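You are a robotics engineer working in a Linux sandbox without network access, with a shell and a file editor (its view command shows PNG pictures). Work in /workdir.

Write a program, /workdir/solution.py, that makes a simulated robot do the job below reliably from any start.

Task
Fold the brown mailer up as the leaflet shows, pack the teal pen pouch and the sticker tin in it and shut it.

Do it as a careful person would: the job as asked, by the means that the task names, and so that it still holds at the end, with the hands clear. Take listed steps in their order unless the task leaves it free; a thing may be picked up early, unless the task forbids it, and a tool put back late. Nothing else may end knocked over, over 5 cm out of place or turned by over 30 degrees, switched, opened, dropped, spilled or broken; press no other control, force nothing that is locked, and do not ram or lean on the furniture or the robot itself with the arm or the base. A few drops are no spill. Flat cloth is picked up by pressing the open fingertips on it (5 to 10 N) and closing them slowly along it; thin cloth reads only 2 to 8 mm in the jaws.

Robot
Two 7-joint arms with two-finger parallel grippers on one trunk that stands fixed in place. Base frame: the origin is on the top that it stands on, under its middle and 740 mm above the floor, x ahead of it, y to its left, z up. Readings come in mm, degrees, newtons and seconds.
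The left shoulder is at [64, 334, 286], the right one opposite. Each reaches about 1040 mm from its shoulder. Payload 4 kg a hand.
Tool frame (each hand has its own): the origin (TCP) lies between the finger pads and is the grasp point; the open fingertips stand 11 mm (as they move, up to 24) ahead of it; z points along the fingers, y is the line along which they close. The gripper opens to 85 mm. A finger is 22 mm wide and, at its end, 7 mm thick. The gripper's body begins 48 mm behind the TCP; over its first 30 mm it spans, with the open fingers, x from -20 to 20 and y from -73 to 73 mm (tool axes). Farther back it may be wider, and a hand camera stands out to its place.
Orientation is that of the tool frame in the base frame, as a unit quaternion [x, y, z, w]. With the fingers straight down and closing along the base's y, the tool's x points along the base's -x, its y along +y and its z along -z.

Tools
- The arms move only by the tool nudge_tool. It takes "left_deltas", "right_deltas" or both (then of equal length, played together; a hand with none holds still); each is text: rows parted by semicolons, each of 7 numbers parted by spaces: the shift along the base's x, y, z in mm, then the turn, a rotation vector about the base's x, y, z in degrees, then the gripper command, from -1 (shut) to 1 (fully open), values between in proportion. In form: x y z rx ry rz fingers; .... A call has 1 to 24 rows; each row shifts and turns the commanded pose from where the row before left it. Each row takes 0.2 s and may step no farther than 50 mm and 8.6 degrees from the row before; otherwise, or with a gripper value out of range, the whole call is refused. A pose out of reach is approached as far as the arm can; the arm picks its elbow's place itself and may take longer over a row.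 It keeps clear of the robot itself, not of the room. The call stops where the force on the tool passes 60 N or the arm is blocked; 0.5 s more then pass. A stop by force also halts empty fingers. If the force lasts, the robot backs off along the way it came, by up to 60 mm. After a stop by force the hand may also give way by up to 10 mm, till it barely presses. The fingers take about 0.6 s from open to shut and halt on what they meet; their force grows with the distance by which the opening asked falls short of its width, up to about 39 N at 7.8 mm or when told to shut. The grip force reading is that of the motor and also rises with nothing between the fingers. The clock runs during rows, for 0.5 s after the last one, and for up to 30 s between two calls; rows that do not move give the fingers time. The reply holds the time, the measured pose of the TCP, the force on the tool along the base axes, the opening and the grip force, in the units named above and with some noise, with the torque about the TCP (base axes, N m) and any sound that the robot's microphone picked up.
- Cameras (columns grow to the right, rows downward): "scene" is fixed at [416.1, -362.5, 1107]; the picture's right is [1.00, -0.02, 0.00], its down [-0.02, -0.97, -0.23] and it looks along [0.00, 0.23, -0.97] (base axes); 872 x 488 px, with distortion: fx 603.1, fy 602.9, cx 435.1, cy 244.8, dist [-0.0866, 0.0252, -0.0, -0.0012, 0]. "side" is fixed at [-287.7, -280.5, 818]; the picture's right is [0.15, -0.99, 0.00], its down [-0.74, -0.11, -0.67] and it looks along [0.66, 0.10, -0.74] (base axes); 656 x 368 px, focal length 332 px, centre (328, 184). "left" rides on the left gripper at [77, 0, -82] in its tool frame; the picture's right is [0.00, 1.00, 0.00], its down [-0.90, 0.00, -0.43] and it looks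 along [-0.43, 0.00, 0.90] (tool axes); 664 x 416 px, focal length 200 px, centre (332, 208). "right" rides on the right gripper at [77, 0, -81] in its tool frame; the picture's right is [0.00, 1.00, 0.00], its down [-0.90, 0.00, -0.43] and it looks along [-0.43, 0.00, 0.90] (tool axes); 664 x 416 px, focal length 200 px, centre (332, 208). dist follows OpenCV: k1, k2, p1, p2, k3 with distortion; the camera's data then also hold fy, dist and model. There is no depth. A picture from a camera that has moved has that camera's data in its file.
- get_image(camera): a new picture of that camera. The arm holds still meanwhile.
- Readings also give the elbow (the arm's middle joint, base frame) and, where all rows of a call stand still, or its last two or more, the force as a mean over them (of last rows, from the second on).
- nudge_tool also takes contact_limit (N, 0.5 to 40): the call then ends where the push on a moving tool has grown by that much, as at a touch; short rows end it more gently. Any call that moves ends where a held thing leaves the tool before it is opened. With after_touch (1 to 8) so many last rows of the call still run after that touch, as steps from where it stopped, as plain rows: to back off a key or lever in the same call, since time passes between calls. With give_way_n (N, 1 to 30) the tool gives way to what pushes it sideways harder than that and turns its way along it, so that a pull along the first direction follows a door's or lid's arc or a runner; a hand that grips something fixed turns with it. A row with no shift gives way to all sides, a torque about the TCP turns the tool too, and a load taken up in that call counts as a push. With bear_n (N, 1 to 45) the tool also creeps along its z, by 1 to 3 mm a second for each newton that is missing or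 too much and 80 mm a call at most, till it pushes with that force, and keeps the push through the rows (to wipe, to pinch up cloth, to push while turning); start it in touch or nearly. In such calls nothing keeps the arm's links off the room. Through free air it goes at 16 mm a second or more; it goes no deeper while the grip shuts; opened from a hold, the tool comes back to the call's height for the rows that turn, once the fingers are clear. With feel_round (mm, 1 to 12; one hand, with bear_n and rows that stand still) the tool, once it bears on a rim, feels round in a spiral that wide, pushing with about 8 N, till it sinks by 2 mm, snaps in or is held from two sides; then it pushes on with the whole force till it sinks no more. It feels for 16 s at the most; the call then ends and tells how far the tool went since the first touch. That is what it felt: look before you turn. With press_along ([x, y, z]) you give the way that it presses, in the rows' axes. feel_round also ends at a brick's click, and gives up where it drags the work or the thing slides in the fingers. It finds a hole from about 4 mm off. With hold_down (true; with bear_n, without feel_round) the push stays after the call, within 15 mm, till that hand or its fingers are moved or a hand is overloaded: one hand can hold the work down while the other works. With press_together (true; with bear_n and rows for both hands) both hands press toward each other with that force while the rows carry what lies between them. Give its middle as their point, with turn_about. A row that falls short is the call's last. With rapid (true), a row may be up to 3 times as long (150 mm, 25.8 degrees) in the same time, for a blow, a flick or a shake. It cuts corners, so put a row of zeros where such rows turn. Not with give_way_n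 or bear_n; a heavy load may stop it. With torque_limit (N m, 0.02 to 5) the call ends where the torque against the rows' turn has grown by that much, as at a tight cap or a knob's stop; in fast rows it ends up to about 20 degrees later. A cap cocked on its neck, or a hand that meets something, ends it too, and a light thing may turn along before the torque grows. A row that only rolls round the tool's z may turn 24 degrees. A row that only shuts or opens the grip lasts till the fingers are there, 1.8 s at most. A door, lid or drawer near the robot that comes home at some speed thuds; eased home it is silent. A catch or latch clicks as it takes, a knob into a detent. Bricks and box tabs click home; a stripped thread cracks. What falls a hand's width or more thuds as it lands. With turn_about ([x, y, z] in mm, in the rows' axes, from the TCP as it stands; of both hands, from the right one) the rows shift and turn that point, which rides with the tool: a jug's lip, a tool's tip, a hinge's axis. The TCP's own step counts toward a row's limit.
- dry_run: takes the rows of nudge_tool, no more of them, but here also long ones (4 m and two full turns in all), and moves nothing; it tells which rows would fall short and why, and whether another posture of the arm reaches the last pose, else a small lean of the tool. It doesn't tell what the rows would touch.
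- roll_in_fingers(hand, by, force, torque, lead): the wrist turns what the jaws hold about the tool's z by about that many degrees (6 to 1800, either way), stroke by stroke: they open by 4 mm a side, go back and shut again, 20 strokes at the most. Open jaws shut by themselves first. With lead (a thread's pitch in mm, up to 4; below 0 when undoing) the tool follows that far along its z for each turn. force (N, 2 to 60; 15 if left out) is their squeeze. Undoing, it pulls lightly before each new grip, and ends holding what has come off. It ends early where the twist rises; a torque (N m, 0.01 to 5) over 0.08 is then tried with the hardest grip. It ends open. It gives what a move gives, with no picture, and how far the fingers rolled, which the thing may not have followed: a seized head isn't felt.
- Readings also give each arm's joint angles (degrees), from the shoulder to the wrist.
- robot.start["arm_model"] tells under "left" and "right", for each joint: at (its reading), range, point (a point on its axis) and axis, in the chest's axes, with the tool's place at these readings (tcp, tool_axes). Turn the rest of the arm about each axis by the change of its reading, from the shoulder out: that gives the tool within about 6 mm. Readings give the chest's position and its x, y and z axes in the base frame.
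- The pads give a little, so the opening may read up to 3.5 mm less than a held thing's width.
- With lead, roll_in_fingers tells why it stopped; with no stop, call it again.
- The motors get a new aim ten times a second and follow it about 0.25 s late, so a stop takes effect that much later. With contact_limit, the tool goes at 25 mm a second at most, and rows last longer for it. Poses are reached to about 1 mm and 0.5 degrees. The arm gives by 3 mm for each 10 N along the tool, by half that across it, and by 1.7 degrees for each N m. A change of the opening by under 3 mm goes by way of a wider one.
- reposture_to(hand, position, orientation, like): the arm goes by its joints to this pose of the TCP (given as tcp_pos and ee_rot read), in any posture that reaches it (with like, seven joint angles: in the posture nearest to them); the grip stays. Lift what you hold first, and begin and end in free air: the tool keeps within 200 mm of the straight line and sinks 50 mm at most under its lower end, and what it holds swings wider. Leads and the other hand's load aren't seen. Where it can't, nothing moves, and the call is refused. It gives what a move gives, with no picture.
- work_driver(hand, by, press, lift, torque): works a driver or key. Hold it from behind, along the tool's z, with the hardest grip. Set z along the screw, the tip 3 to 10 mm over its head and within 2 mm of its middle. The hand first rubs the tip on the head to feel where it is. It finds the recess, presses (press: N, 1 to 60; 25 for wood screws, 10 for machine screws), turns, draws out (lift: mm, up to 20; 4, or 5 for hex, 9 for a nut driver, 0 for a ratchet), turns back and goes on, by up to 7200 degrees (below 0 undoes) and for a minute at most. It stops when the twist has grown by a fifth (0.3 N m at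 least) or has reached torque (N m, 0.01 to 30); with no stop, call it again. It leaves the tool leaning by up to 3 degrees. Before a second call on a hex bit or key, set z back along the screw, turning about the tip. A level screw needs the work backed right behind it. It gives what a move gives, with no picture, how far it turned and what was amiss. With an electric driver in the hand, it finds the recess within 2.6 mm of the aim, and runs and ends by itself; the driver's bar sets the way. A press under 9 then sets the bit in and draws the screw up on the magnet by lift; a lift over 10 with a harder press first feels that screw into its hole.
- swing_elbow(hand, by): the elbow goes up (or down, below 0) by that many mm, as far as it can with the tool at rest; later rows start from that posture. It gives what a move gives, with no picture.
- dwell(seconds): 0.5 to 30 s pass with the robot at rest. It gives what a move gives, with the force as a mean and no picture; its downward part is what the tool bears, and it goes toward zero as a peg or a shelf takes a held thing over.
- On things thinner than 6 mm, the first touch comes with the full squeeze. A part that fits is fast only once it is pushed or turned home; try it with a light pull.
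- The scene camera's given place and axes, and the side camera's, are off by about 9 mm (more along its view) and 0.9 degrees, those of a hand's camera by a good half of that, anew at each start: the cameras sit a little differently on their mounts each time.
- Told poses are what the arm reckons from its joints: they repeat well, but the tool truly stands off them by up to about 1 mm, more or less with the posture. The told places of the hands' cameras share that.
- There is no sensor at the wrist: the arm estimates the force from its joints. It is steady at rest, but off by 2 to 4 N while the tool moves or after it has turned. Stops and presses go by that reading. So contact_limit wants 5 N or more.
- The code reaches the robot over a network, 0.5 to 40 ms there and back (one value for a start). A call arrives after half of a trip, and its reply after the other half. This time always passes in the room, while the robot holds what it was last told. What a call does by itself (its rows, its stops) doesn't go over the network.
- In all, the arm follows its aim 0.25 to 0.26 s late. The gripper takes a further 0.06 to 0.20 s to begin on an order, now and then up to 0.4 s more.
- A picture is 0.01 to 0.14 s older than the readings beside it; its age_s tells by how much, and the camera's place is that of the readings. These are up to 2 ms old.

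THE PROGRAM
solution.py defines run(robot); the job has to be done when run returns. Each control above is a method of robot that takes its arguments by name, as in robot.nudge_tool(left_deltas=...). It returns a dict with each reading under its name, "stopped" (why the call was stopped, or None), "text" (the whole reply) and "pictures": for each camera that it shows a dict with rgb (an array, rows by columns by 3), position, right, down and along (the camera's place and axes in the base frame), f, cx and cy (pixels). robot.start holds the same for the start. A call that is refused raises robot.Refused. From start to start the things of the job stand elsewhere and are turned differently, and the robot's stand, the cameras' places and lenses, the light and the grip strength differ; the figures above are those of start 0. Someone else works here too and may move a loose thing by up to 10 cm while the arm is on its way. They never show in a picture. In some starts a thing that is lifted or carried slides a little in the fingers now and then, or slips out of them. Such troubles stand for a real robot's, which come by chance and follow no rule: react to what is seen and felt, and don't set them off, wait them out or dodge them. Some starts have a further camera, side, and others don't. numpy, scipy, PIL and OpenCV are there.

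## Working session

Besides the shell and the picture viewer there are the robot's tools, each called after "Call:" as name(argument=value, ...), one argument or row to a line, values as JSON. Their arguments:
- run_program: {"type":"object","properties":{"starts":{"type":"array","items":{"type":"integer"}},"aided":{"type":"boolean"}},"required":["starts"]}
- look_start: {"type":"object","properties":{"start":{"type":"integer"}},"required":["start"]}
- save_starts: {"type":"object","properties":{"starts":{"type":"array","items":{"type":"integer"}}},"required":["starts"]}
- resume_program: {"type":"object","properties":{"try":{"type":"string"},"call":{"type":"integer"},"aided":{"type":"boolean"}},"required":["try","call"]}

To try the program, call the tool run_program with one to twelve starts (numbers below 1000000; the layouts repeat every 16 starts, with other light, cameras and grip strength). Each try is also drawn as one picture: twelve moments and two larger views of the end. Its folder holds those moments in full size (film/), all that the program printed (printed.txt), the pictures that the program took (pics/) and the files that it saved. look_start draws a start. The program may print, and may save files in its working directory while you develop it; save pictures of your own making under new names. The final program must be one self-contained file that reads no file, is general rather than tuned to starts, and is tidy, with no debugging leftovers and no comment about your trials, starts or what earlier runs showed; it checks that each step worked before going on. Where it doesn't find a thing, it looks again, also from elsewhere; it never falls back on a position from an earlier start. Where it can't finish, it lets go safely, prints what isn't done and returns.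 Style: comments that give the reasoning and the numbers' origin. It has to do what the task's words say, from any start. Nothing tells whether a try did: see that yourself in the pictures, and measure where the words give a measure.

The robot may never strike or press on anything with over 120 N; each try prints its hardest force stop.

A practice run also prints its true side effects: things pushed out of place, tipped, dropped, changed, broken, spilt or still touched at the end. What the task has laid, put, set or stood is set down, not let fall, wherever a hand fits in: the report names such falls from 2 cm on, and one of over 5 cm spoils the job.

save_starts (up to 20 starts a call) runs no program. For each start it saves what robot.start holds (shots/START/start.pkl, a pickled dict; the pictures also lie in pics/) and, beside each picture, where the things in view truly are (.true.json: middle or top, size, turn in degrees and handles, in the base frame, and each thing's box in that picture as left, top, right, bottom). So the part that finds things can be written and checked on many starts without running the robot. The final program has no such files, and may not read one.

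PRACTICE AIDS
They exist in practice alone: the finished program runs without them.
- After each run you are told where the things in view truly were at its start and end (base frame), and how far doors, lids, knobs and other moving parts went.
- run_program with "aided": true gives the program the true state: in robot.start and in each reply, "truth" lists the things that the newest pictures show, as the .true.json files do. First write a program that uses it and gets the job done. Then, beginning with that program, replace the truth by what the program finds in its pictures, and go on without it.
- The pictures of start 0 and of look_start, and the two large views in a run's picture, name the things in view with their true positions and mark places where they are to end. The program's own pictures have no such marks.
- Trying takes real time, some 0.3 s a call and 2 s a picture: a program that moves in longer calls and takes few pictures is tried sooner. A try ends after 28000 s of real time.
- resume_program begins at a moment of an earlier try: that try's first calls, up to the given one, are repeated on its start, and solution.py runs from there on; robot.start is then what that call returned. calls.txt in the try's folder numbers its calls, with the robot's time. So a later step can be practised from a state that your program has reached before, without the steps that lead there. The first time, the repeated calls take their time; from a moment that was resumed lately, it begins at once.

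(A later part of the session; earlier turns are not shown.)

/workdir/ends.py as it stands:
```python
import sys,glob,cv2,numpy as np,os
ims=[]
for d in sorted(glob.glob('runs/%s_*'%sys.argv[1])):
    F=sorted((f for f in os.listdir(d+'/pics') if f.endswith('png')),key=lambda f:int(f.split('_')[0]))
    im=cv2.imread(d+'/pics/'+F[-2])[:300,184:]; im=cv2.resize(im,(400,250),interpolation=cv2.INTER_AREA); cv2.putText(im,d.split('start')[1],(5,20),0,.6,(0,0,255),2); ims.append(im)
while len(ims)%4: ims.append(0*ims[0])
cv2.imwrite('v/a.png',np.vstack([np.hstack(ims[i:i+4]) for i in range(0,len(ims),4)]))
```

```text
truly, parts that move: brown mailer right inner wall turns from 90 (shut) to 0 (open) degrees: 0 at the start, -0.4 to 109 on the way, 89 at the end; brown mailer right front ear turns from 90 (shut) to 0 (open) degrees: -0 at the start, -29.4 to 149.4 on the way, 89.5 at the end; brown mailer right wall top turns from 90 (shut) to 0 (open) degrees: 0 at the start, -0.6 to 99.4 on the way, 90.3 at the end; brown mailer right outer wall turns from 90 (shut) to 0 (open) degrees: -0 at the start, -0 to 90.4 on the way, 89.6 at the end; brown mailer right back ear turns from 90 (shut) to 0 (open) degrees: 0 at the start, -0.1 to 170 on the way, 89.5 at the end; brown mailer front wall turns from 90 (shut) to 0 (open) degrees: 0 at the start, 0 to 147.4 on the way, 91.2 at the end; brown mailer left front ear turns from 90 (shut) to 0 (open) degrees: -0 at the start, -29.4 to 150 on the way, 89.5 at the end; brown mailer right lid wing turns from 90 (shut) to 0 (open) degrees: 0 at the start, 0 to 96.8 on the way, 88.9 at the end

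start 906: the program ran to its end; ended at 695 s after 424 calls; force stops 0; side effects: none; picture: runs/090_start906/film.png
truly, at the start (base frame, mm): brown mailer middle [220.0, -52.0, 2.0], turned 100.0 degrees; teal pen pouch middle [231.0, -424.0, 11.0], turned -42.0 degrees; brown mailer inside top [216.0, -53.0, 3.0], turned 100.0 degrees; sticker tin middle [217.0, 341.0, 9.0], turned -146.0 degrees; brown mailer right front ear middle [285.0, 81.0, 2.0], turned to -0.0 degrees (shut 90.0, open 0.0); brown mailer front wall middle [307.0, -37.0, 2.0], turned to 0.0 degrees (shut 90.0, open 0.0); brown mailer right outer wall middle [198.0, 76.0, 2.0], turned to -0.0 degrees (shut 90.0, open 0.0); brown mailer right wall top middle [191.0, 110.0, 2.0], turned to 0.0 degrees (shut 90.0, open 0.0); brown mailer right inner wall middle [185.0, 144.0, 2.0], turned to 0.0 degrees (shut 90.0, open 0.0); brown mailer left inner wall middle [255.0, -248.0, 2.0], turned to 0.0 degrees (shut 90.0, open 0.0); brown mailer left front ear middle [327.0, -155.0, 2.0], turned to -0.0 degrees (shut 90.0, open 0.0); brown mailer left wall top middle [249.0, -214.0, 2.0], turned to 0.0 degrees (shut 90.0, open 0.0); brown mailer right back ear middle [114.0, 51.0, 2.0], turned to 0.0 degrees (shut 90.0, open 0.0); brown mailer back wall middle [133.0, -67.0, 2.0], turned to -0.0 degrees (shut 90.0, open 0.0); brown mailer left outer wall middle [243.0, -180.0, 2.0], turned to -0.0 degrees (shut 90.0, open 0.0)
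truly, at the end (base frame, mm): brown mailer middle [323.0, -142.0, 2.0], turned 97.0 degrees; teal pen pouch middle [325.0, -142.0, 14.0], turned 6.0 degrees; brown mailer inside top [319.0, -143.0, 3.0], turned 97.0 degrees; sticker tin middle [330.0, -139.0, 34.0], turned -140.0 degrees; brown mailer left wall top middle [334.0, -237.0, 65.0], turned to 89.4 degrees (shut 90.0, open 0.0); brown mailer right wall top middle [311.0, -48.0, 65.0], turned to 88.8 degrees (shut 90.0, open 0.0); brown mailer left lid wing middle [332.0, -229.0, 43.0], turned to 88.9 degrees (shut 90.0, open 0.0); brown mailer right lid wing middle [311.0, -56.0, 43.0], turned to 88.9 degrees (shut 90.0, open 0.0); brown mailer left outer wall middle [334.0, -240.0, 33.0], turned to 89.6 degrees (shut 90.0, open 0.0); brown mailer right outer wall middle [311.0, -45.0, 33.0], turned to 89.6 degrees (shut 90.0, open 0.0); brown mailer left inner wall middle [333.0, -233.0, 34.0], turned to 89.9 degrees (shut 90.0, open 0.0); brown mailer right inner wall middle [312.0, -52.0, 34.0], turned to 90.5 degrees (shut 90.0, open 0.0); brown mailer left front ear middle [364.0, -233.0, 31.0], turned to 89.5 degrees (shut 90.0, open 0.0); brown mailer right front ear middle [342.0, -44.0, 31.0], turned to 89.5 degrees (shut 90.0, open 0.0); brown mailer left back ear middle [302.0, -241.0, 32.0], turned to 89.5 degrees (shut 90.0, open 0.0); brown mailer right back ear middle [280.0, -52.0, 32.0], turned to 89.5 degrees (shut 90.0, open 0.0)
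truly, parts that move: brown mailer right front ear turns from 90 (shut) to 0 (open) degrees: -0 at the start, -34.4 to 150 on the way, 89.5 at the end; brown mailer front wall turns from 90 (shut) to 0 (open) degrees: 0 at the start, 0 to 148.4 on the way, 91.2 at the end; brown mailer right outer wall turns from 90 (shut) to 0 (open) degrees: -0 at the start, -0 to 90.4 on the way, 89.6 at the end; brown mailer right wall top turns from 90 (shut) to 0 (open) degrees: 0 at the start, 0 to 98.3 on the way, 88.8 at the end; brown mailer right inner wall turns from 90 (shut) to 0 (open) degrees: 0 at the start, 0 to 99.3 on the way, 90.5 at the end; brown mailer left inner wall turns from 90 (shut) to 0 (open) degrees: 0 at the start, 0 to 109.9 on the way, 89.9 at the end; brown mailer left front ear turns from 90 (shut) to 0 (open) degrees: -0 at the start, -34.4 to 149.9 on the way, 89.5 at the end; brown mailer left wall top turns from 90 (shut) to 0 (open) degrees: 0 at the start, 0 to 93.5 on the way, 89.4 at the end

start 908: the program ran to its end; ended at 761 s after 460 calls; force stops 0; side effects: none; picture: runs/090_start908/film.png
truly, at the start (base frame, mm): brown mailer middle [244.0, 123.0, 2.0], turned 116.0 degrees; teal pen pouch middle [200.0, -290.0, 11.0], turned -169.0 degrees; brown mailer inside top [240.0, 121.0, 3.0], turned 116.0 degrees; sticker tin middle [254.0, 371.0, 9.0], turned -120.0 degrees; brown mailer left inner wall middle [331.0, -56.0, 2.0], turned to 0.0 degrees (shut 90.0, open 0.0); brown mailer left wall top middle [316.0, -25.0, 2.0], turned to 0.0 degrees (shut 90.0, open 0.0); brown mailer left outer wall middle [301.0, 6.0, 2.0], turned to -0.0 degrees (shut 90.0, open 0.0); brown mailer left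 front ear middle [374.0, 53.0, 2.0], turned to -0.0 degrees (shut 90.0, open 0.0); brown mailer left back ear middle [218.0, -23.0, 2.0], turned to 0.0 degrees (shut 90.0, open 0.0); brown mailer right front ear middle [270.0, 269.0, 2.0], turned to -0.0 degrees (shut 90.0, open 0.0); brown mailer front wall middle [323.0, 161.0, 2.0], turned to 0.0 degrees (shut 90.0, open 0.0); brown mailer left lid wing middle [135.0, -52.0, 2.0], turned to 0.0 degrees (shut 90.0, open 0.0); brown mailer back wall middle [165.0, 85.0, 2.0], turned to -0.0 degrees (shut 90.0, open 0.0); brown mailer right wall top middle [172.0, 272.0, 2.0], turned to 0.0 degrees (shut 90.0, open 0.0); brown mailer right outer wall middle [187.0, 240.0, 2.0], turned to -0.0 degrees (shut 90.0, open 0.0); brown mailer lid middle [87.0, 47.0, 2.0], turned to -0.0 degrees (shut 90.0, open 0.0)
truly, at the end (base frame, mm): brown mailer middle [341.0, -162.0, 2.0], turned 97.0 degrees; teal pen pouch middle [349.0, -154.0, 14.0], turned 5.0 degrees; brown mailer inside top [337.0, -162.0, 3.0], turned 97.0 degrees; sticker tin middle [353.0, -162.0, 34.0], turned -33.0 degrees; brown mailer left wall top middle [353.0, -257.0, 64.0], turned to 91.7 degrees (shut 90.0, open 0.0); brown mailer right wall top middle [330.0, -67.0, 65.0], turned to 90.2 degrees (shut 90.0, open 0.0); brown mailer left lid wing middle [350.0, -249.0, 42.0], turned to 88.9 degrees (shut 90.0, open 0.0); brown mailer right lid wing middle [329.0, -75.0, 42.0], turned to 88.9 degrees (shut 90.0, open 0.0); brown mailer left outer wall middle [353.0, -260.0, 33.0], turned to 89.6 degrees (shut 90.0, open 0.0); brown mailer right outer wall middle [330.0, -64.0, 33.0], turned to 89.6 degrees (shut 90.0, open 0.0); brown mailer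 left inner wall middle [352.0, -253.0, 33.0], turned to 87.7 degrees (shut 90.0, open 0.0); brown mailer right inner wall middle [330.0, -71.0, 34.0], turned to 89.1 degrees (shut 90.0, open 0.0); brown mailer left front ear middle [383.0, -253.0, 31.0], turned to 89.5 degrees (shut 90.0, open 0.0); brown mailer right front ear middle [361.0, -64.0, 31.0], turned to 89.5 degrees (shut 90.0, open 0.0); brown mailer left back ear middle [321.0, -260.0, 32.0], turned to 89.5 degrees (shut 90.0, open 0.0); brown mailer right back ear middle [298.0, -71.0, 32.0], turned to 89.5 degrees (shut 90.0, open 0.0)
truly, parts that move: brown mailer left inner wall turns from 90 (shut) to 0 (open) degrees: 0 at the start, 0 to 109.2 on the way, 87.7 at the end; brown mailer left wall top turns from 90 (shut) to 0 (open) degrees: 0 at the start, 0 to 99.3 on the way, 91.7 at the end; brown mailer left outer wall turns from 90 (shut) to 0 (open) degrees: -0 at the start, -0 to 90.4 on the way, 89.6 at the end; brown mailer left front ear turns from 90 (shut) to 0 (open) degrees: -0 at the start, -40.7 to 150.8 on the way, 89.5 at the end; brown mailer left back ear turns from 90 (shut) to 0 (open) degrees: 0 at the start, 0 to 170.3 on the way, 89.5 at the end; brown mailer right front ear turns from 90 (shut) to 0 (open) degrees: -0 at the start, -40.7 to 148.8 on the way, 89.5 at the end; brown mailer front wall turns from 90 (shut) to 0 (open) degrees: 0 at the start, 0 to 149.9 on the way, 91.2 at the end; brown mailer left lid wing turns from 90 (shut) to 0 (open) degrees: 0 at the start, 0 to 96.3 on the way, 88.9 at the end

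start 911: the program ran to its end; ended at 775 s after 468 calls; force stops 0; side effects: none; picture: runs/090_start911/film.png
truly, at the start (base frame, mm): brown mailer middle [253.0, 16.0, 2.0], turned 121.0 degrees; teal pen pouch middle [186.0, -298.0, 11.0], turned 10.0 degrees; brown mailer inside top [250.0, 13.0, 3.0], turned 121.0 degrees; sticker tin middle [270.0, 236.0, 9.0], turned 99.0 degrees; brown mailer left inner wall middle [356.0, -155.0, 2.0], turned to 0.0 degrees (shut 90.0, open 0.0); brown mailer left wall top middle [338.0, -126.0, 2.0], turned to 0.0 degrees (shut 90.0, open 0.0); brown mailer front wall middle [328.0, 61.0, 2.0], turned to 0.0 degrees (shut 90.0, open 0.0); brown mailer left outer wall middle [320.0, -96.0, 2.0], turned to -0.0 degrees (shut 90.0, open 0.0); brown mailer left front ear middle [389.0, -42.0, 2.0], turned to -0.0 degrees (shut 90.0, open 0.0); brown mailer right front ear middle [265.0, 163.0, 2.0], turned to -0.0 degrees (shut 90.0, open 0.0); brown mailer left back ear middle [241.0, -132.0, 2.0], turned to 0.0 degrees (shut 90.0, open 0.0); brown mailer right outer wall middle [186.0, 127.0, 2.0], turned to -0.0 degrees (shut 90.0, open 0.0); brown mailer right wall top middle [168.0, 157.0, 2.0], turned to 0.0 degrees (shut 90.0, open 0.0); brown mailer left lid wing middle [160.0, -169.0, 2.0], turned to 0.0 degrees (shut 90.0, open 0.0); brown mailer right inner wall middle [150.0, 186.0, 2.0], turned to 0.0 degrees (shut 90.0, open 0.0); brown mailer back wall middle [178.0, -30.0, 2.0], turned to -0.0 degrees (shut 90.0, open 0.0)
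truly, at the end (base frame, mm): brown mailer middle [331.0, -142.0, 2.0], turned 99.0 degrees; teal pen pouch middle [340.0, -145.0, 14.0], turned 9.0 degrees; brown mailer inside top [327.0, -142.0, 3.0], turned 99.0 degrees; sticker tin middle [338.0, -142.0, 34.0], turned 139.0 degrees; brown mailer right wall top middle [317.0, -48.0, 64.0], turned to 91.8 degrees (shut 90.0, open 0.0); brown mailer left wall top middle [346.0, -236.0, 64.0], turned to 92.9 degrees (shut 90.0, open 0.0); brown mailer right lid wing middle [316.0, -56.0, 42.0], turned to 88.9 degrees (shut 90.0, open 0.0); brown mailer left lid wing middle [343.0, -228.0, 42.0], turned to 88.9 degrees (shut 90.0, open 0.0); brown mailer right outer wall middle [316.0, -44.0, 33.0], turned to 89.6 degrees (shut 90.0, open 0.0); brown mailer left outer wall middle [347.0, -239.0, 33.0], turned to 89.6 degrees (shut 90.0, open 0.0); brown mailer right inner wall middle [317.0, -51.0, 33.0], turned to 87.5 degrees (shut 90.0, open 0.0); brown mailer left inner wall middle [345.0, -232.0, 33.0], turned to 86.5 degrees (shut 90.0, open 0.0); brown mailer right front ear middle [347.0, -43.0, 31.0], turned to 89.5 degrees (shut 90.0, open 0.0); brown mailer left front ear middle [376.0, -231.0, 31.0], turned to 89.5 degrees (shut 90.0, open 0.0); brown mailer right back ear middle [285.0, -53.0, 32.0], turned to 89.5 degrees (shut 90.0, open 0.0); brown mailer left back ear middle [315.0, -241.0, 32.0], turned to 89.5 degrees (shut 90.0, open 0.0)
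truly, parts that move: brown mailer left inner wall turns from 90 (shut) to 0 (open) degrees: 0 at the start, 0 to 109.9 on the way, 86.5 at the end; brown mailer left wall top turns from 90 (shut) to 0 (open) degrees: 0 at the start, 0 to 95.4 on the way, 92.9 at the end; brown mailer front wall turns from 90 (shut) to 0 (open) degrees: 0 at the start, 0 to 149.5 on the way, 91.2 at the end; brown mailer left outer wall turns from 90 (shut) to 0 (open) degrees: -0 at the start, -0 to 90.2 on the way, 89.6 at the end; brown mailer left front ear turns from 90 (shut) to 0 (open) degrees: -0 at the start, -39 to 149.3 on the way, 89.5 at the end; brown mailer right front ear turns from 90 (shut) to 0 (open) degrees: -0 at the start, -39 to 149.8 on the way, 89.5 at the end; brown mailer left back ear turns from 90 (shut) to 0 (open) degrees: 0 at the start, 0 to 170.7 on the way, 89.5 at the end; brown mailer right outer wall turns from 90 (shut) to 0 (open) degrees: -0 at the start, -0 to 90.4 on the way, 89.6 at the end
shut the lid: the box is not where it was

start 917: the program ran to its end; ended at 732 s after 448 calls; force stops 0; side effects: none; picture: runs/090_start917/film.png
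truly, at the start (base frame, mm): brown mailer middle [215.0, 11.0, 2.0], turned 65.0 degrees; teal pen pouch middle [196.0, -263.0, 11.0], turned 156.0 degrees; brown mailer inside top [211.0, 13.0, 3.0], turned 65.0 degrees; sticker tin middle [214.0, 285.0, 9.0], turned -171.0 degrees; brown mailer right inner wall middle [299.0, 192.0, 2.0], turned to 0.0 degrees (shut 90.0, open 0.0); brown mailer front wall middle [294.0, -26.0, 2.0], turned to 0.0 degrees (shut 90.0, open 0.0); brown mailer right wall top middle [284.0, 161.0, 2.0], turned to 0.0 degrees (shut 90.0, open 0.0); brown mailer left front ear middle [242.0, -134.0, 2.0], turned to -0.0 degrees (shut 90.0, open 0.0); brown mailer right front ear middle [344.0, 83.0, 2.0], turned to -0.0 degrees (shut 90.0, open 0.0); brown mailer right outer wall middle [270.0, 129.0, 2.0], turned to -0.0 degrees (shut 90.0, open 0.0); brown mailer left outer wall middle [160.0, -107.0, 2.0], turned to -0.0 degrees (shut 90.0, open 0.0); brown mailer right back ear middle [187.0, 157.0, 2.0], turned to 0.0 degrees (shut 90.0, open 0.0); brown mailer left wall top middle [145.0, -138.0, 2.0], turned to 0.0 degrees (shut 90.0, open 0.0); brown mailer left inner wall middle [130.0, -169.0, 2.0], turned to 0.0 degrees (shut 90.0, open 0.0); brown mailer back wall middle [135.0, 48.0, 2.0], turned to -0.0 degrees (shut 90.0, open 0.0); brown mailer right lid wing middle [103.0, 185.0, 2.0], turned to 0.0 degrees (shut 90.0, open 0.0)
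truly, at the end (base frame, mm): brown mailer middle [327.0, -138.0, 2.0], turned 100.0 degrees; teal pen pouch middle [335.0, -141.0, 14.0], turned -171.0 degrees; brown mailer inside top [323.0, -139.0, 3.0], turned 100.0 degrees; brown mailer right wall top middle [311.0, -45.0, 65.0], turned to 90.5 degrees (shut 90.0, open 0.0); brown mailer left wall top middle [343.0, -232.0, 64.0], turned to 91.2 degrees (shut 90.0, open 0.0); brown mailer right lid wing middle [311.0, -52.0, 43.0], turned to 88.9 degrees (shut 90.0, open 0.0); brown mailer left lid wing middle [340.0, -225.0, 43.0], turned to 88.9 degrees (shut 90.0, open 0.0); brown mailer right outer wall middle [310.0, -41.0, 33.0], turned to 89.6 degrees (shut 90.0, open 0.0); brown mailer left outer wall middle [344.0, -235.0, 33.0], turned to 89.6 degrees (shut 90.0, open 0.0); brown mailer right inner wall middle [312.0, -48.0, 34.0], turned to 88.9 degrees (shut 90.0, open 0.0); brown mailer left inner wall middle [342.0, -228.0, 33.0], turned to 88.2 degrees (shut 90.0, open 0.0); brown mailer right front ear middle [341.0, -39.0, 31.0], turned to 89.5 degrees (shut 90.0, open 0.0); brown mailer left front ear middle [373.0, -227.0, 31.0], turned to 89.5 degrees (shut 90.0, open 0.0); brown mailer right back ear middle [279.0, -50.0, 32.0], turned to 89.5 degrees (shut 90.0, open 0.0); brown mailer left back ear middle [312.0, -238.0, 32.0], turned to 89.5 degrees (shut 90.0, open 0.0); brown mailer lid middle [325.0, -139.0, 66.0], turned to 89.6 degrees (shut 90.0, open 0.0)
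truly, parts that move: brown mailer right inner wall turns from 90 (shut) to 0 (open) degrees: 0 at the start, 0 to 109 on the way, 88.9 at the end; brown mailer front wall turns from 90 (shut) to 0 (open) degrees: 0 at the start, 0 to 147 on the way, 91.2 at the end; brown mailer right wall top turns from 90 (shut) to 0 (open) degrees: 0 at the start, 0 to 99.3 on the way, 90.5 at the end; brown mailer left front ear turns from 90 (shut) to 0 (open) degrees: -0 at the start, -27.9 to 150.1 on the way, 89.5 at the end; brown mailer right front ear turns from 90 (shut) to 0 (open) degrees: -0 at the start, -27.9 to 149.8 on the way, 89.5 at the end; brown mailer right outer wall turns from 90 (shut) to 0 (open) degrees: -0 at the start, -0 to 90.4 on the way, 89.6 at the end; brown mailer left outer wall turns from 90 (shut) to 0 (open) degrees: -0 at the start, -0.4 to 90.3 on the way, 89.6 at the end; brown mailer right back ear turns from 90 (shut) to 0 (open) degrees: 0 at the start, -0.1 to 170.4 on the way, 89.5 at the end
pen pouch: it slipped out of the fingers

start 926: the program ran to its end; ended at 904 s after 547 calls; force stops 0; side effects: none; picture: runs/090_start926/film.png
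truly, at the start (base frame, mm): brown mailer middle [138.0, 160.0, 2.0], turned 129.0 degrees; teal pen pouch middle [72.0, 545.0, 11.0], turned 164.0 degrees; brown mailer inside top [135.0, 157.0, 3.0], turned 129.0 degrees; sticker tin middle [37.0, -133.0, 9.0], turned -142.0 degrees; mailer leaflet middle [454.0, 195.0, 133.0], turned -73.0 degrees; brown mailer left front ear middle [281.0, 122.0, 2.0], turned to -0.0 degrees (shut 90.0, open 0.0); brown mailer left inner wall middle [264.0, 6.0, 2.0], turned to 0.0 degrees (shut 90.0, open 0.0); brown mailer left wall top middle [242.0, 32.0, 2.0], turned to 0.0 degrees (shut 90.0, open 0.0); brown mailer left outer wall middle [220.0, 59.0, 2.0], turned to -0.0 degrees (shut 90.0, open 0.0); brown mailer front wall middle [206.0, 215.0, 2.0], turned to 0.0 degrees (shut 90.0, open 0.0); brown mailer left back ear middle [147.0, 12.0, 2.0], turned to 0.0 degrees (shut 90.0, open 0.0); brown mailer back wall middle [70.0, 104.0, 2.0], turned to -0.0 degrees (shut 90.0, open 0.0)
truly, at the end (base frame, mm): brown mailer middle [319.0, -171.0, 2.0], turned 91.0 degrees; teal pen pouch middle [326.0, -174.0, 14.0], turned -179.0 degrees; brown mailer inside top [315.0, -171.0, 3.0], turned 91.0 degrees; sticker tin middle [322.0, -172.0, 34.0], turned 119.0 degrees; brown mailer left wall top middle [321.0, -266.0, 64.0], turned to 91.7 degrees (shut 90.0, open 0.0); brown mailer right wall top middle [317.0, -75.0, 64.0], turned to 92.1 degrees (shut 90.0, open 0.0); brown mailer left lid wing middle [318.0, -258.0, 41.0], turned to 89.0 degrees (shut 90.0, open 0.0); brown mailer right lid wing middle [314.0, -83.0, 41.0], turned to 89.0 degrees (shut 90.0, open 0.0); brown mailer left outer wall middle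 [321.0, -269.0, 33.0], turned to 89.6 degrees (shut 90.0, open 0.0); brown mailer right outer wall middle [316.0, -72.0, 33.0], turned to 89.6 degrees (shut 90.0, open 0.0); brown mailer left inner wall middle [321.0, -262.0, 33.0], turned to 87.7 degrees (shut 90.0, open 0.0); brown mailer right inner wall middle [317.0, -79.0, 33.0], turned to 87.3 degrees (shut 90.0, open 0.0); brown mailer left front ear middle [352.0, -265.0, 31.0], turned to 89.5 degrees (shut 90.0, open 0.0); brown mailer left back ear middle [289.0, -266.0, 32.0], turned to 89.5 degrees (shut 90.0, open 0.0); brown mailer right back ear middle [285.0, -76.0, 32.0], turned to 89.5 degrees (shut 90.0, open 0.0); brown mailer lid middle [316.0, -171.0, 64.0], turned to 91.1 degrees (shut 90.0, open 0.0)
truly, parts that move: brown mailer left front ear turns from 90 (shut) to 0 (open) degrees: -0 at the start, -50 to 149.4 on the way, 89.5 at the end; brown mailer left inner wall turns from 90 (shut) to 0 (open) degrees: 0 at the start, -0.2 to 109.6 on the way, 87.7 at the end; brown mailer left wall top turns from 90 (shut) to 0 (open) degrees: 0 at the start, -0.2 to 99.3 on the way, 91.7 at the end; brown mailer left outer wall turns from 90 (shut) to 0 (open) degrees: -0 at the start, -0 to 90.4 on the way, 89.6 at the end; brown mailer front wall turns from 90 (shut) to 0 (open) degrees: 0 at the start, 0 to 152.4 on the way, 91.2 at the end; brown mailer left back ear turns from 90 (shut) to 0 (open) degrees: 0 at the start, 0 to 169.7 on the way, 89.5 at the end; brown mailer back wall turns from 90 (shut) to 0 (open) degrees: -0 at the start, -0 to 89.2 on the way, 89.2 at the end; brown mailer left lid wing turns from 90 (shut) to 0 (open) degrees: 0 at the start, 0 to 94.4 on the way,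 89 at the end

start 912: the program ran to its end; ended at 772 s after 451 calls; force stops 0; side effects: none; picture: runs/090_start912/film.png
truly, at the start (base frame, mm): brown mailer middle [431.0, -230.0, 2.0], turned -29.0 degrees; teal pen pouch middle [18.0, -120.0, 11.0], turned 90.0 degrees; brown mailer inside top [433.0, -227.0, 3.0], turned -29.0 degrees; sticker tin middle [822.0, -45.0, 9.0], turned 119.0 degrees; mailer leaflet middle [440.0, 177.0, 133.0], turned -12.0 degrees; brown mailer left lid wing middle [420.0, -24.0, 2.0], turned to 0.0 degrees (shut 90.0, open 0.0); brown mailer left back ear middle [369.0, -96.0, 2.0], turned to 0.0 degrees (shut 90.0, open 0.0); brown mailer lid middle [516.0, -78.0, 2.0], turned to -0.0 degrees (shut 90.0, open 0.0); brown mailer tuck flap middle [557.0, -6.0, 2.0], turned to -0.0 degrees (shut 90.0, open 0.0); brown mailer left wall top middle [287.0, -150.0, 2.0], turned to 0.0 degrees (shut 90.0, open 0.0); brown mailer left inner wall middle [257.0, -133.0, 2.0], turned to 0.0 degrees (shut 90.0, open 0.0); brown mailer left outer wall middle [318.0, -167.0, 2.0], turned to -0.0 degrees (shut 90.0, open 0.0); brown mailer back wall middle [474.0, -153.0, 2.0], turned to -0.0 degrees (shut 90.0, open 0.0); brown mailer right front ear middle [493.0, -365.0, 2.0], turned to -0.0 degrees (shut 90.0, open 0.0); brown mailer right lid wing middle [613.0, -132.0, 2.0], turned to 0.0 degrees (shut 90.0, open 0.0); brown mailer left front ear middle [284.0, -247.0, 2.0], turned to -0.0 degrees (shut 90.0, open 0.0)
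truly, at the end (base frame, mm): brown mailer middle [321.0, -138.0, 2.0], turned 100.0 degrees; teal pen pouch middle [325.0, -140.0, 14.0], turned -170.0 degrees; brown mailer inside top [317.0, -139.0, 3.0], turned 100.0 degrees; sticker tin middle [323.0, -139.0, 34.0], turned -51.0 degrees; brown mailer right wall top middle [304.0, -44.0, 64.0], turned to 91.5 degrees (shut 90.0, open 0.0); brown mailer left wall top middle [338.0, -232.0, 64.0], turned to 92.7 degrees (shut 90.0, open 0.0); brown mailer right lid wing middle [304.0, -52.0, 42.0], turned to 89.0 degrees (shut 90.0, open 0.0); brown mailer left lid wing middle [334.0, -224.0, 42.0], turned to 89.0 degrees (shut 90.0, open 0.0); brown mailer right outer wall middle [304.0, -41.0, 33.0], turned to 89.6 degrees (shut 90.0, open 0.0); brown mailer left outer wall middle [338.0, -235.0, 33.0], turned to 89.6 degrees (shut 90.0, open 0.0); brown mailer right inner wall middle [305.0, -48.0, 33.0], turned to 87.8 degrees (shut 90.0, open 0.0); brown mailer left inner wall middle [337.0, -228.0, 33.0], turned to 86.6 degrees (shut 90.0, open 0.0); brown mailer left front ear middle [368.0, -226.0, 31.0], turned to 89.5 degrees (shut 90.0, open 0.0); brown mailer right back ear middle [273.0, -50.0, 32.0], turned to 89.5 degrees (shut 90.0, open 0.0); brown mailer left back ear middle [306.0, -237.0, 32.0], turned to 89.5 degrees (shut 90.0, open 0.0); brown mailer lid middle [318.0, -138.0, 65.0], turned to 90.5 degrees (shut 90.0, open 0.0)
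truly, parts that move: brown mailer left lid wing turns from 90 (shut) to 0 (open) degrees: 0 at the start, 0 to 95.1 on the way, 89 at the end; brown mailer left back ear turns from 90 (shut) to 0 (open) degrees: 0 at the start, 0 to 169.4 on the way, 89.5 at the end; brown mailer lid turns from 90 (shut) to 0 (open) degrees: -0 at the start, -4.7 to 94.9 on the way, 90.5 at the end; brown mailer tuck flap turns from 90 (shut) to 0 (open) degrees: -0 at the start, -0.1 to 116.4 on the way, 89.2 at the end; brown mailer left wall top turns from 90 (shut) to 0 (open) degrees: 0 at the start, -0.6 to 99.4 on the way, 92.7 at the end; brown mailer left inner wall turns from 90 (shut) to 0 (open) degrees: 0 at the start, -0.5 to 99.5 on the way, 86.6 at the end; brown mailer left outer wall turns from 90 (shut) to 0 (open) degrees: -0 at the start, -0.1 to 90.4 on the way, 89.6 at the end; brown mailer back wall turns from 90 (shut) to 0 (open) degrees: -0 at the start, -0 to 89.2 on the way, 89.2 at the end

start 914: the program ran to its end; ended at 779 s after 468 calls; force stops 0; side effects: none; picture: runs/090_start914/film.png
truly, at the start (base frame, mm): brown mailer middle [248.0, 216.0, 2.0], turned 168.0 degrees; teal pen pouch middle [652.0, 155.0, 11.0], turned -116.0 degrees; brown mailer inside top [247.0, 213.0, 3.0], turned 168.0 degrees; sticker tin middle [17.0, 133.0, 9.0], turned 137.0 degrees; brown mailer left lid wing middle [318.0, 22.0, 2.0], turned to 0.0 degrees (shut 90.0, open 0.0); mailer leaflet middle [304.0, -178.0, 133.0], turned -180.0 degrees; brown mailer left back ear middle [347.0, 106.0, 2.0], turned to 0.0 degrees (shut 90.0, open 0.0); brown mailer lid middle [210.0, 46.0, 2.0], turned to -0.0 degrees (shut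 90.0, open 0.0); brown mailer left wall top middle [409.0, 181.0, 2.0], turned to 0.0 degrees (shut 90.0, open 0.0); brown mailer left inner wall middle [442.0, 174.0, 2.0], turned to 0.0 degrees (shut 90.0, open 0.0); brown mailer left outer wall middle [375.0, 188.0, 2.0], turned to -0.0 degrees (shut 90.0, open 0.0); brown mailer tuck flap middle [193.0, -35.0, 2.0], turned to -0.0 degrees (shut 90.0, open 0.0); brown mailer back wall middle [229.0, 130.0, 2.0], turned to -0.0 degrees (shut 90.0, open 0.0); brown mailer left front ear middle [384.0, 275.0, 2.0], turned to -0.0 degrees (shut 90.0, open 0.0); brown mailer right lid wing middle [103.0, 69.0, 2.0], turned to 0.0 degrees (shut 90.0, open 0.0); brown mailer right back ear middle [112.0, 158.0, 2.0], turned to 0.0 degrees (shut 90.0, open 0.0)
truly, at the end (base frame, mm): brown mailer middle [323.0, 141.0, 2.0], turned 77.0 degrees; teal pen pouch middle [325.0, 138.0, 14.0], turned -12.0 degrees; brown mailer inside top [319.0, 141.0, 3.0], turned 77.0 degrees; sticker tin middle [331.0, 139.0, 34.0], turned -146.0 degrees; brown mailer right wall top middle [344.0, 233.0, 64.0], turned to 92.8 degrees (shut 90.0, open 0.0); brown mailer left wall top middle [303.0, 48.0, 64.0], turned to 91.4 degrees (shut 90.0, open 0.0); brown mailer right lid wing middle [340.0, 226.0, 41.0], turned to 88.9 degrees (shut 90.0, open 0.0); brown mailer left lid wing middle [302.0, 56.0, 41.0], turned to 89.0 degrees (shut 90.0, open 0.0); brown mailer right outer wall middle [345.0, 237.0, 33.0], turned to 89.6 degrees (shut 90.0, open 0.0); brown mailer left outer wall middle [302.0, 44.0, 33.0], turned to 89.6 degrees (shut 90.0, open 0.0); brown mailer right inner wall middle [343.0, 230.0, 33.0], turned to 86.5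 degrees (shut 90.0, open 0.0); brown mailer left inner wall middle [303.0, 51.0, 33.0], turned to 88.0 degrees (shut 90.0, open 0.0); brown mailer right front ear middle [374.0, 227.0, 31.0], turned to 89.5 degrees (shut 90.0, open 0.0); brown mailer left front ear middle [333.0, 41.0, 31.0], turned to 89.5 degrees (shut 90.0, open 0.0); brown mailer right back ear middle [313.0, 240.0, 32.0], turned to 89.5 degrees (shut 90.0, open 0.0); brown mailer left back ear middle [271.0, 55.0, 32.0], turned to 89.5 degrees (shut 90.0, open 0.0)
truly, parts that move: brown mailer left lid wing turns from 90 (shut) to 0 (open) degrees: 0 at the start, 0 to 96.2 on the way, 89 at the end; brown mailer left back ear turns from 90 (shut) to 0 (open) degrees: 0 at the start, 0 to 169.7 on the way, 89.5 at the end; brown mailer lid turns from 90 (shut) to 0 (open) degrees: -0 at the start, -1.5 to 94.9 on the way, 90.7 at the end; brown mailer left wall top turns from 90 (shut) to 0 (open) degrees: 0 at the start, 0 to 95.7 on the way, 91.4 at the end; brown mailer left inner wall turns from 90 (shut) to 0 (open) degrees: 0 at the start, 0 to 103.5 on the way, 88 at the end; brown mailer left outer wall turns from 90 (shut) to 0 (open) degrees: -0 at the start, -0 to 90.4 on the way, 89.6 at the end; brown mailer tuck flap turns from 90 (shut) to 0 (open) degrees: -0 at the start, -0.7 to 117 on the way, 88.9 at the end; brown mailer back wall turns from 90 (shut) to 0 (open) degrees: -0 at the start, -0 to 89.1 on the way, 89.1 at the end

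start 123462: the program ran to its end; ended at 816 s after 479 calls; force stops 0; side effects: none; picture: runs/090_start123462/film.png
truly, at the start (base frame, mm): brown mailer middle [241.0, 21.0, 2.0], turned 95.0 degrees; teal pen pouch middle [196.0, -338.0, 11.0], turned -106.0 degrees; brown mailer inside top [237.0, 21.0, 3.0], turned 95.0 degrees; sticker tin middle [80.0, 234.0, 9.0], turned -87.0 degrees; brown mailer right front ear middle [316.0, 149.0, 2.0], turned to -0.0 degrees (shut 90.0, open 0.0); brown mailer front wall middle [328.0, 30.0, 2.0], turned to -0.0 degrees (shut 90.0, open 0.0); brown mailer left front ear middle [338.0, -90.0, 2.0], turned to -0.0 degrees (shut 90.0, open 0.0); brown mailer right outer wall middle [229.0, 151.0, 2.0], turned to -0.0 degrees (shut 90.0, open 0.0); brown mailer right wall top middle [225.0, 186.0, 2.0], turned to 0.0 degrees (shut 90.0, open 0.0); brown mailer left inner wall middle [259.0, -177.0, 2.0], turned to 0.0 degrees (shut 90.0, open 0.0); brown mailer left wall top middle [256.0, -143.0, 2.0], turned to 0.0 degrees (shut 90.0, open 0.0); brown mailer left outer wall middle [253.0, -108.0, 2.0], turned to -0.0 degrees (shut 90.0, open 0.0); brown mailer right inner wall middle [222.0, 220.0, 2.0], turned to 0.0 degrees (shut 90.0, open 0.0); brown mailer right back ear middle [143.0, 133.0, 2.0], turned to 0.0 degrees (shut 90.0, open 0.0); brown mailer left back ear middle [165.0, -106.0, 2.0], turned to 0.0 degrees (shut 90.0, open 0.0); brown mailer back wall middle [153.0, 13.0, 2.0], turned to -0.0 degrees (shut 90.0, open 0.0)
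truly, at the end (base frame, mm): brown mailer middle [304.0, 1.0, 2.0], turned 89.0 degrees; teal pen pouch middle [313.0, -1.0, 14.0], turned 179.0 degrees; brown mailer inside top [300.0, 1.0, 3.0], turned 89.0 degrees; sticker tin middle [311.0, -1.0, 34.0], turned -19.0 degrees; brown mailer left wall top middle [302.0, -95.0, 64.0], turned to 92.4 degrees (shut 90.0, open 0.0); brown mailer right wall top middle [306.0, 96.0, 64.0], turned to 92.7 degrees (shut 90.0, open 0.0); brown mailer left lid wing middle [300.0, -87.0, 42.0], turned to 88.9 degrees (shut 90.0, open 0.0); brown mailer right lid wing middle [304.0, 88.0, 42.0], turned to 88.9 degrees (shut 90.0, open 0.0); brown mailer left outer wall middle [302.0, -98.0, 33.0], turned to 89.6 degrees (shut 90.0, open 0.0); brown mailer right outer wall middle [306.0, 99.0, 33.0], turned to 89.6 degrees (shut 90.0, open 0.0); brown mailer left inner wall middle [302.0, -91.0, 33.0], turned to 86.9 degrees (shut 90.0, open 0.0); brown mailer right inner wall middle [306.0, 92.0, 33.0], turned to 86.6 degrees (shut 90.0, open 0.0); brown mailer left front ear middle [333.0, -95.0, 31.0], turned to 89.5 degrees (shut 90.0, open 0.0); brown mailer right front ear middle [337.0, 95.0, 31.0], turned to 89.5 degrees (shut 90.0, open 0.0); brown mailer left back ear middle [270.0, -94.0, 32.0], turned to 89.5 degrees (shut 90.0, open 0.0); brown mailer right back ear middle [274.0, 96.0, 32.0], turned to 89.5 degrees (shut 90.0, open 0.0)
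truly, parts that move: brown mailer right front ear turns from 90 (shut) to 0 (open) degrees: -0 at the start, -48.8 to 149.1 on the way, 89.5 at the end; brown mailer front wall turns from 90 (shut) to 0 (open) degrees: -0 at the start, -0 to 152.1 on the way, 91.2 at the end; brown mailer left front ear turns from 90 (shut) to 0 (open) degrees: -0 at the start, -48.8 to 150.8 on the way, 89.5 at the end; brown mailer right outer wall turns from 90 (shut) to 0 (open) degrees: -0 at the start, -0 to 90.4 on the way, 89.6 at the end; brown mailer right wall top turns from 90 (shut) to 0 (open) degrees: 0 at the start, -0.4 to 99.3 on the way, 92.7 at the end; brown mailer left inner wall turns from 90 (shut) to 0 (open) degrees: 0 at the start, 0 to 109.8 on the way, 86.9 at the end; brown mailer left wall top turns from 90 (shut) to 0 (open) degrees: 0 at the start, -0.5 to 94.8 on the way, 92.4 at the end; brown mailer left outer wall turns from 90 (shut) to 0 (open) degrees: -0 at the start, -0 to 90.4 on the way, 89.6 at the end

start 654328: the program ran to its end; ended at 887 s after 524 calls; force stops 0; side effects: none; picture: runs/090_start654328/film.png
truly, at the start (base frame, mm): brown mailer middle [202.0, 75.0, 2.0], turned 116.0 degrees; teal pen pouch middle [155.0, -310.0, 11.0], turned 9.0 degrees; brown mailer inside top [198.0, 73.0, 3.0], turned 116.0 degrees; sticker tin middle [214.0, 342.0, 9.0], turned -158.0 degrees; brown mailer left front ear middle [332.0, 5.0, 2.0], turned to -0.0 degrees (shut 90.0, open 0.0); brown mailer left inner wall middle [289.0, -104.0, 2.0], turned to 0.0 degrees (shut 90.0, open 0.0); brown mailer left wall top middle [274.0, -74.0, 2.0], turned to 0.0 degrees (shut 90.0, open 0.0); brown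 mailer left outer wall middle [259.0, -42.0, 2.0], turned to -0.0 degrees (shut 90.0, open 0.0); brown mailer front wall middle [281.0, 113.0, 2.0], turned to 0.0 degrees (shut 90.0, open 0.0); brown mailer left back ear middle [177.0, -71.0, 2.0], turned to 0.0 degrees (shut 90.0, open 0.0); brown mailer right front ear middle [227.0, 220.0, 2.0], turned to -0.0 degrees (shut 90.0, open 0.0); brown mailer back wall middle [123.0, 36.0, 2.0], turned to -0.0 degrees (shut 90.0, open 0.0)
truly, at the end (base frame, mm): brown mailer middle [293.0, 1.0, 2.0], turned 87.0 degrees; teal pen pouch middle [299.0, -3.0, 14.0], turned -4.0 degrees; brown mailer inside top [289.0, 1.0, 3.0], turned 87.0 degrees; sticker tin middle [300.0, 1.0, 34.0], turned -85.0 degrees; brown mailer left wall top middle [288.0, -94.0, 65.0], turned to 90.9 degrees (shut 90.0, open 0.0); brown mailer right wall top middle [299.0, 96.0, 64.0], turned to 92.2 degrees (shut 90.0, open 0.0); brown mailer left lid wing middle [286.0, -86.0, 41.0], turned to 89.0 degrees (shut 90.0, open 0.0); brown mailer right lid wing middle [296.0, 89.0, 41.0], turned to 89.0 degrees (shut 90.0, open 0.0); brown mailer left outer wall middle [288.0, -97.0, 33.0], turned to 89.6 degrees (shut 90.0, open 0.0); brown mailer right outer wall middle [299.0, 100.0, 33.0], turned to 89.6 degrees (shut 90.0, open 0.0); brown mailer left inner wall middle [288.0, -90.0, 33.0], turned to 88.5 degrees (shut 90.0, open 0.0); brown mailer right inner wall middle [299.0, 92.0, 33.0], turned to 87.2 degrees (shut 90.0, open 0.0); brown mailer left front ear middle [319.0, -96.0, 31.0], turned to 89.5 degrees (shut 90.0, open 0.0); brown mailer right front ear middle [330.0, 94.0, 31.0], turned to 89.5 degrees (shut 90.0, open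 0.0); brown mailer left back ear middle [256.0, -92.0, 32.0], turned to 89.5 degrees (shut 90.0, open 0.0); brown mailer right back ear middle [267.0, 98.0, 32.0], turned to 89.5 degrees (shut 90.0, open 0.0)
truly, parts that move: brown mailer left front ear turns from 90 (shut) to 0 (open) degrees: -0 at the start, -35.1 to 150 on the way, 89.5 at the end; brown mailer left inner wall turns from 90 (shut) to 0 (open) degrees: 0 at the start, 0 to 109.3 on the way, 88.5 at the end; brown mailer left wall top turns from 90 (shut) to 0 (open) degrees: 0 at the start, 0 to 94.7 on the way, 90.9 at the end; brown mailer left outer wall turns from 90 (shut) to 0 (open) degrees: -0 at the start, -0 to 90.4 on the way, 89.6 at the end; brown mailer front wall turns from 90 (shut) to 0 (open) degrees: 0 at the start, 0 to 148.6 on the way, 91.2 at the end; brown mailer left back ear turns from 90 (shut) to 0 (open) degrees: 0 at the start, 0 to 168.5 on the way, 89.5 at the end; brown mailer right front ear turns from 90 (shut) to 0 (open) degrees: -0 at the start, -35.1 to 151.2 on the way, 89.5 at the end; brown mailer back wall turns from 90 (shut) to 0 (open) degrees: -0 at the start, -0 to 89.2 on the way, 89.2 at the end
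```

```bash
cd /workdir && cmp solution.py final_089.txt && echo same && python3 ends.py 090 && ls runs/090_start917 runs/090_start917/film && cat runs/090_start917/printed.txt | tail -30; grep -n get_image runs/090_start917/calls.txt | tail -60
```

```text
same
runs/090_start917:
calls.txt
film
film.png
pics
printed.txt
solution.py

runs/090_start917/film:
00_0s.png
01_71s.png
02_156s.png
03_204s.png
04_307s.png
05_400s.png
06_497s.png
07_522s.png
08_554s.png
09_588s.png
10_720s.png
11_732s.png
pen pouch: it slipped out of the fingers
306:306 500.8 s get_image
307:307 500.8 s get_image
308:308 500.8 s get_image
310:310 505.5 s get_image
312:312 507.0 s get_image
317:317 514.9 s get_image
318:318 514.9 s get_image
319:319 515.0 s get_image
323:323 521.9 s get_image
324:324 522.0 s get_image
325:325 522.1 s get_image
326:326 522.1 s get_image
327:327 522.4 s get_image
328:328 522.5 s get_image
329:329 522.5 s get_image
332:332 532.7 s get_image
333:333 532.7 s get_image
334:334 532.7 s get_image
336:336 537.0 s get_image
338:338 538.4 s get_image
343:343 547.8 s get_image
344:344 547.8 s get_image
345:345 547.9 s get_image
349:349 553.6 s get_image
350:350 553.7 s get_image
351:351 553.7 s get_image
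352:352 553.7 s get_image
353:353 554.1 s get_image
354:354 554.1 s get_image
355:355 554.2 s get_image
358:358 562.4 s get_image
359:359 562.5 s get_image
360:360 562.5 s get_image
372:372 578.2 s get_image
373:373 578.2 s get_image
374:374 578.2 s get_image
377:377 587.7 s get_image
378:378 587.7 s get_image
379:379 587.7 s get_image
395:395 645.6 s get_image
396:396 645.6 s get_image
397:397 645.6 s get_image
407:407 672.6 s get_image
408:408 672.6 s get_image
409:409 672.6 s get_image
426:426 705.8 s get_image
427:427 705.9 s get_image
428:428 705.9 s get_image
429:429 706.6 s get_image
430:430 706.6 s get_image
431:431 706.6 s get_image
434:434 719.7 s get_image
435:435 719.8 s get_image
436:436 719.8 s get_image
443:443 731.2 s get_image
444:444 731.2 s get_image
445:445 731.3 s get_image
446:446 731.8 s get_image
447:447 731.8 s get_image
448:448 731.8 s get_image
```

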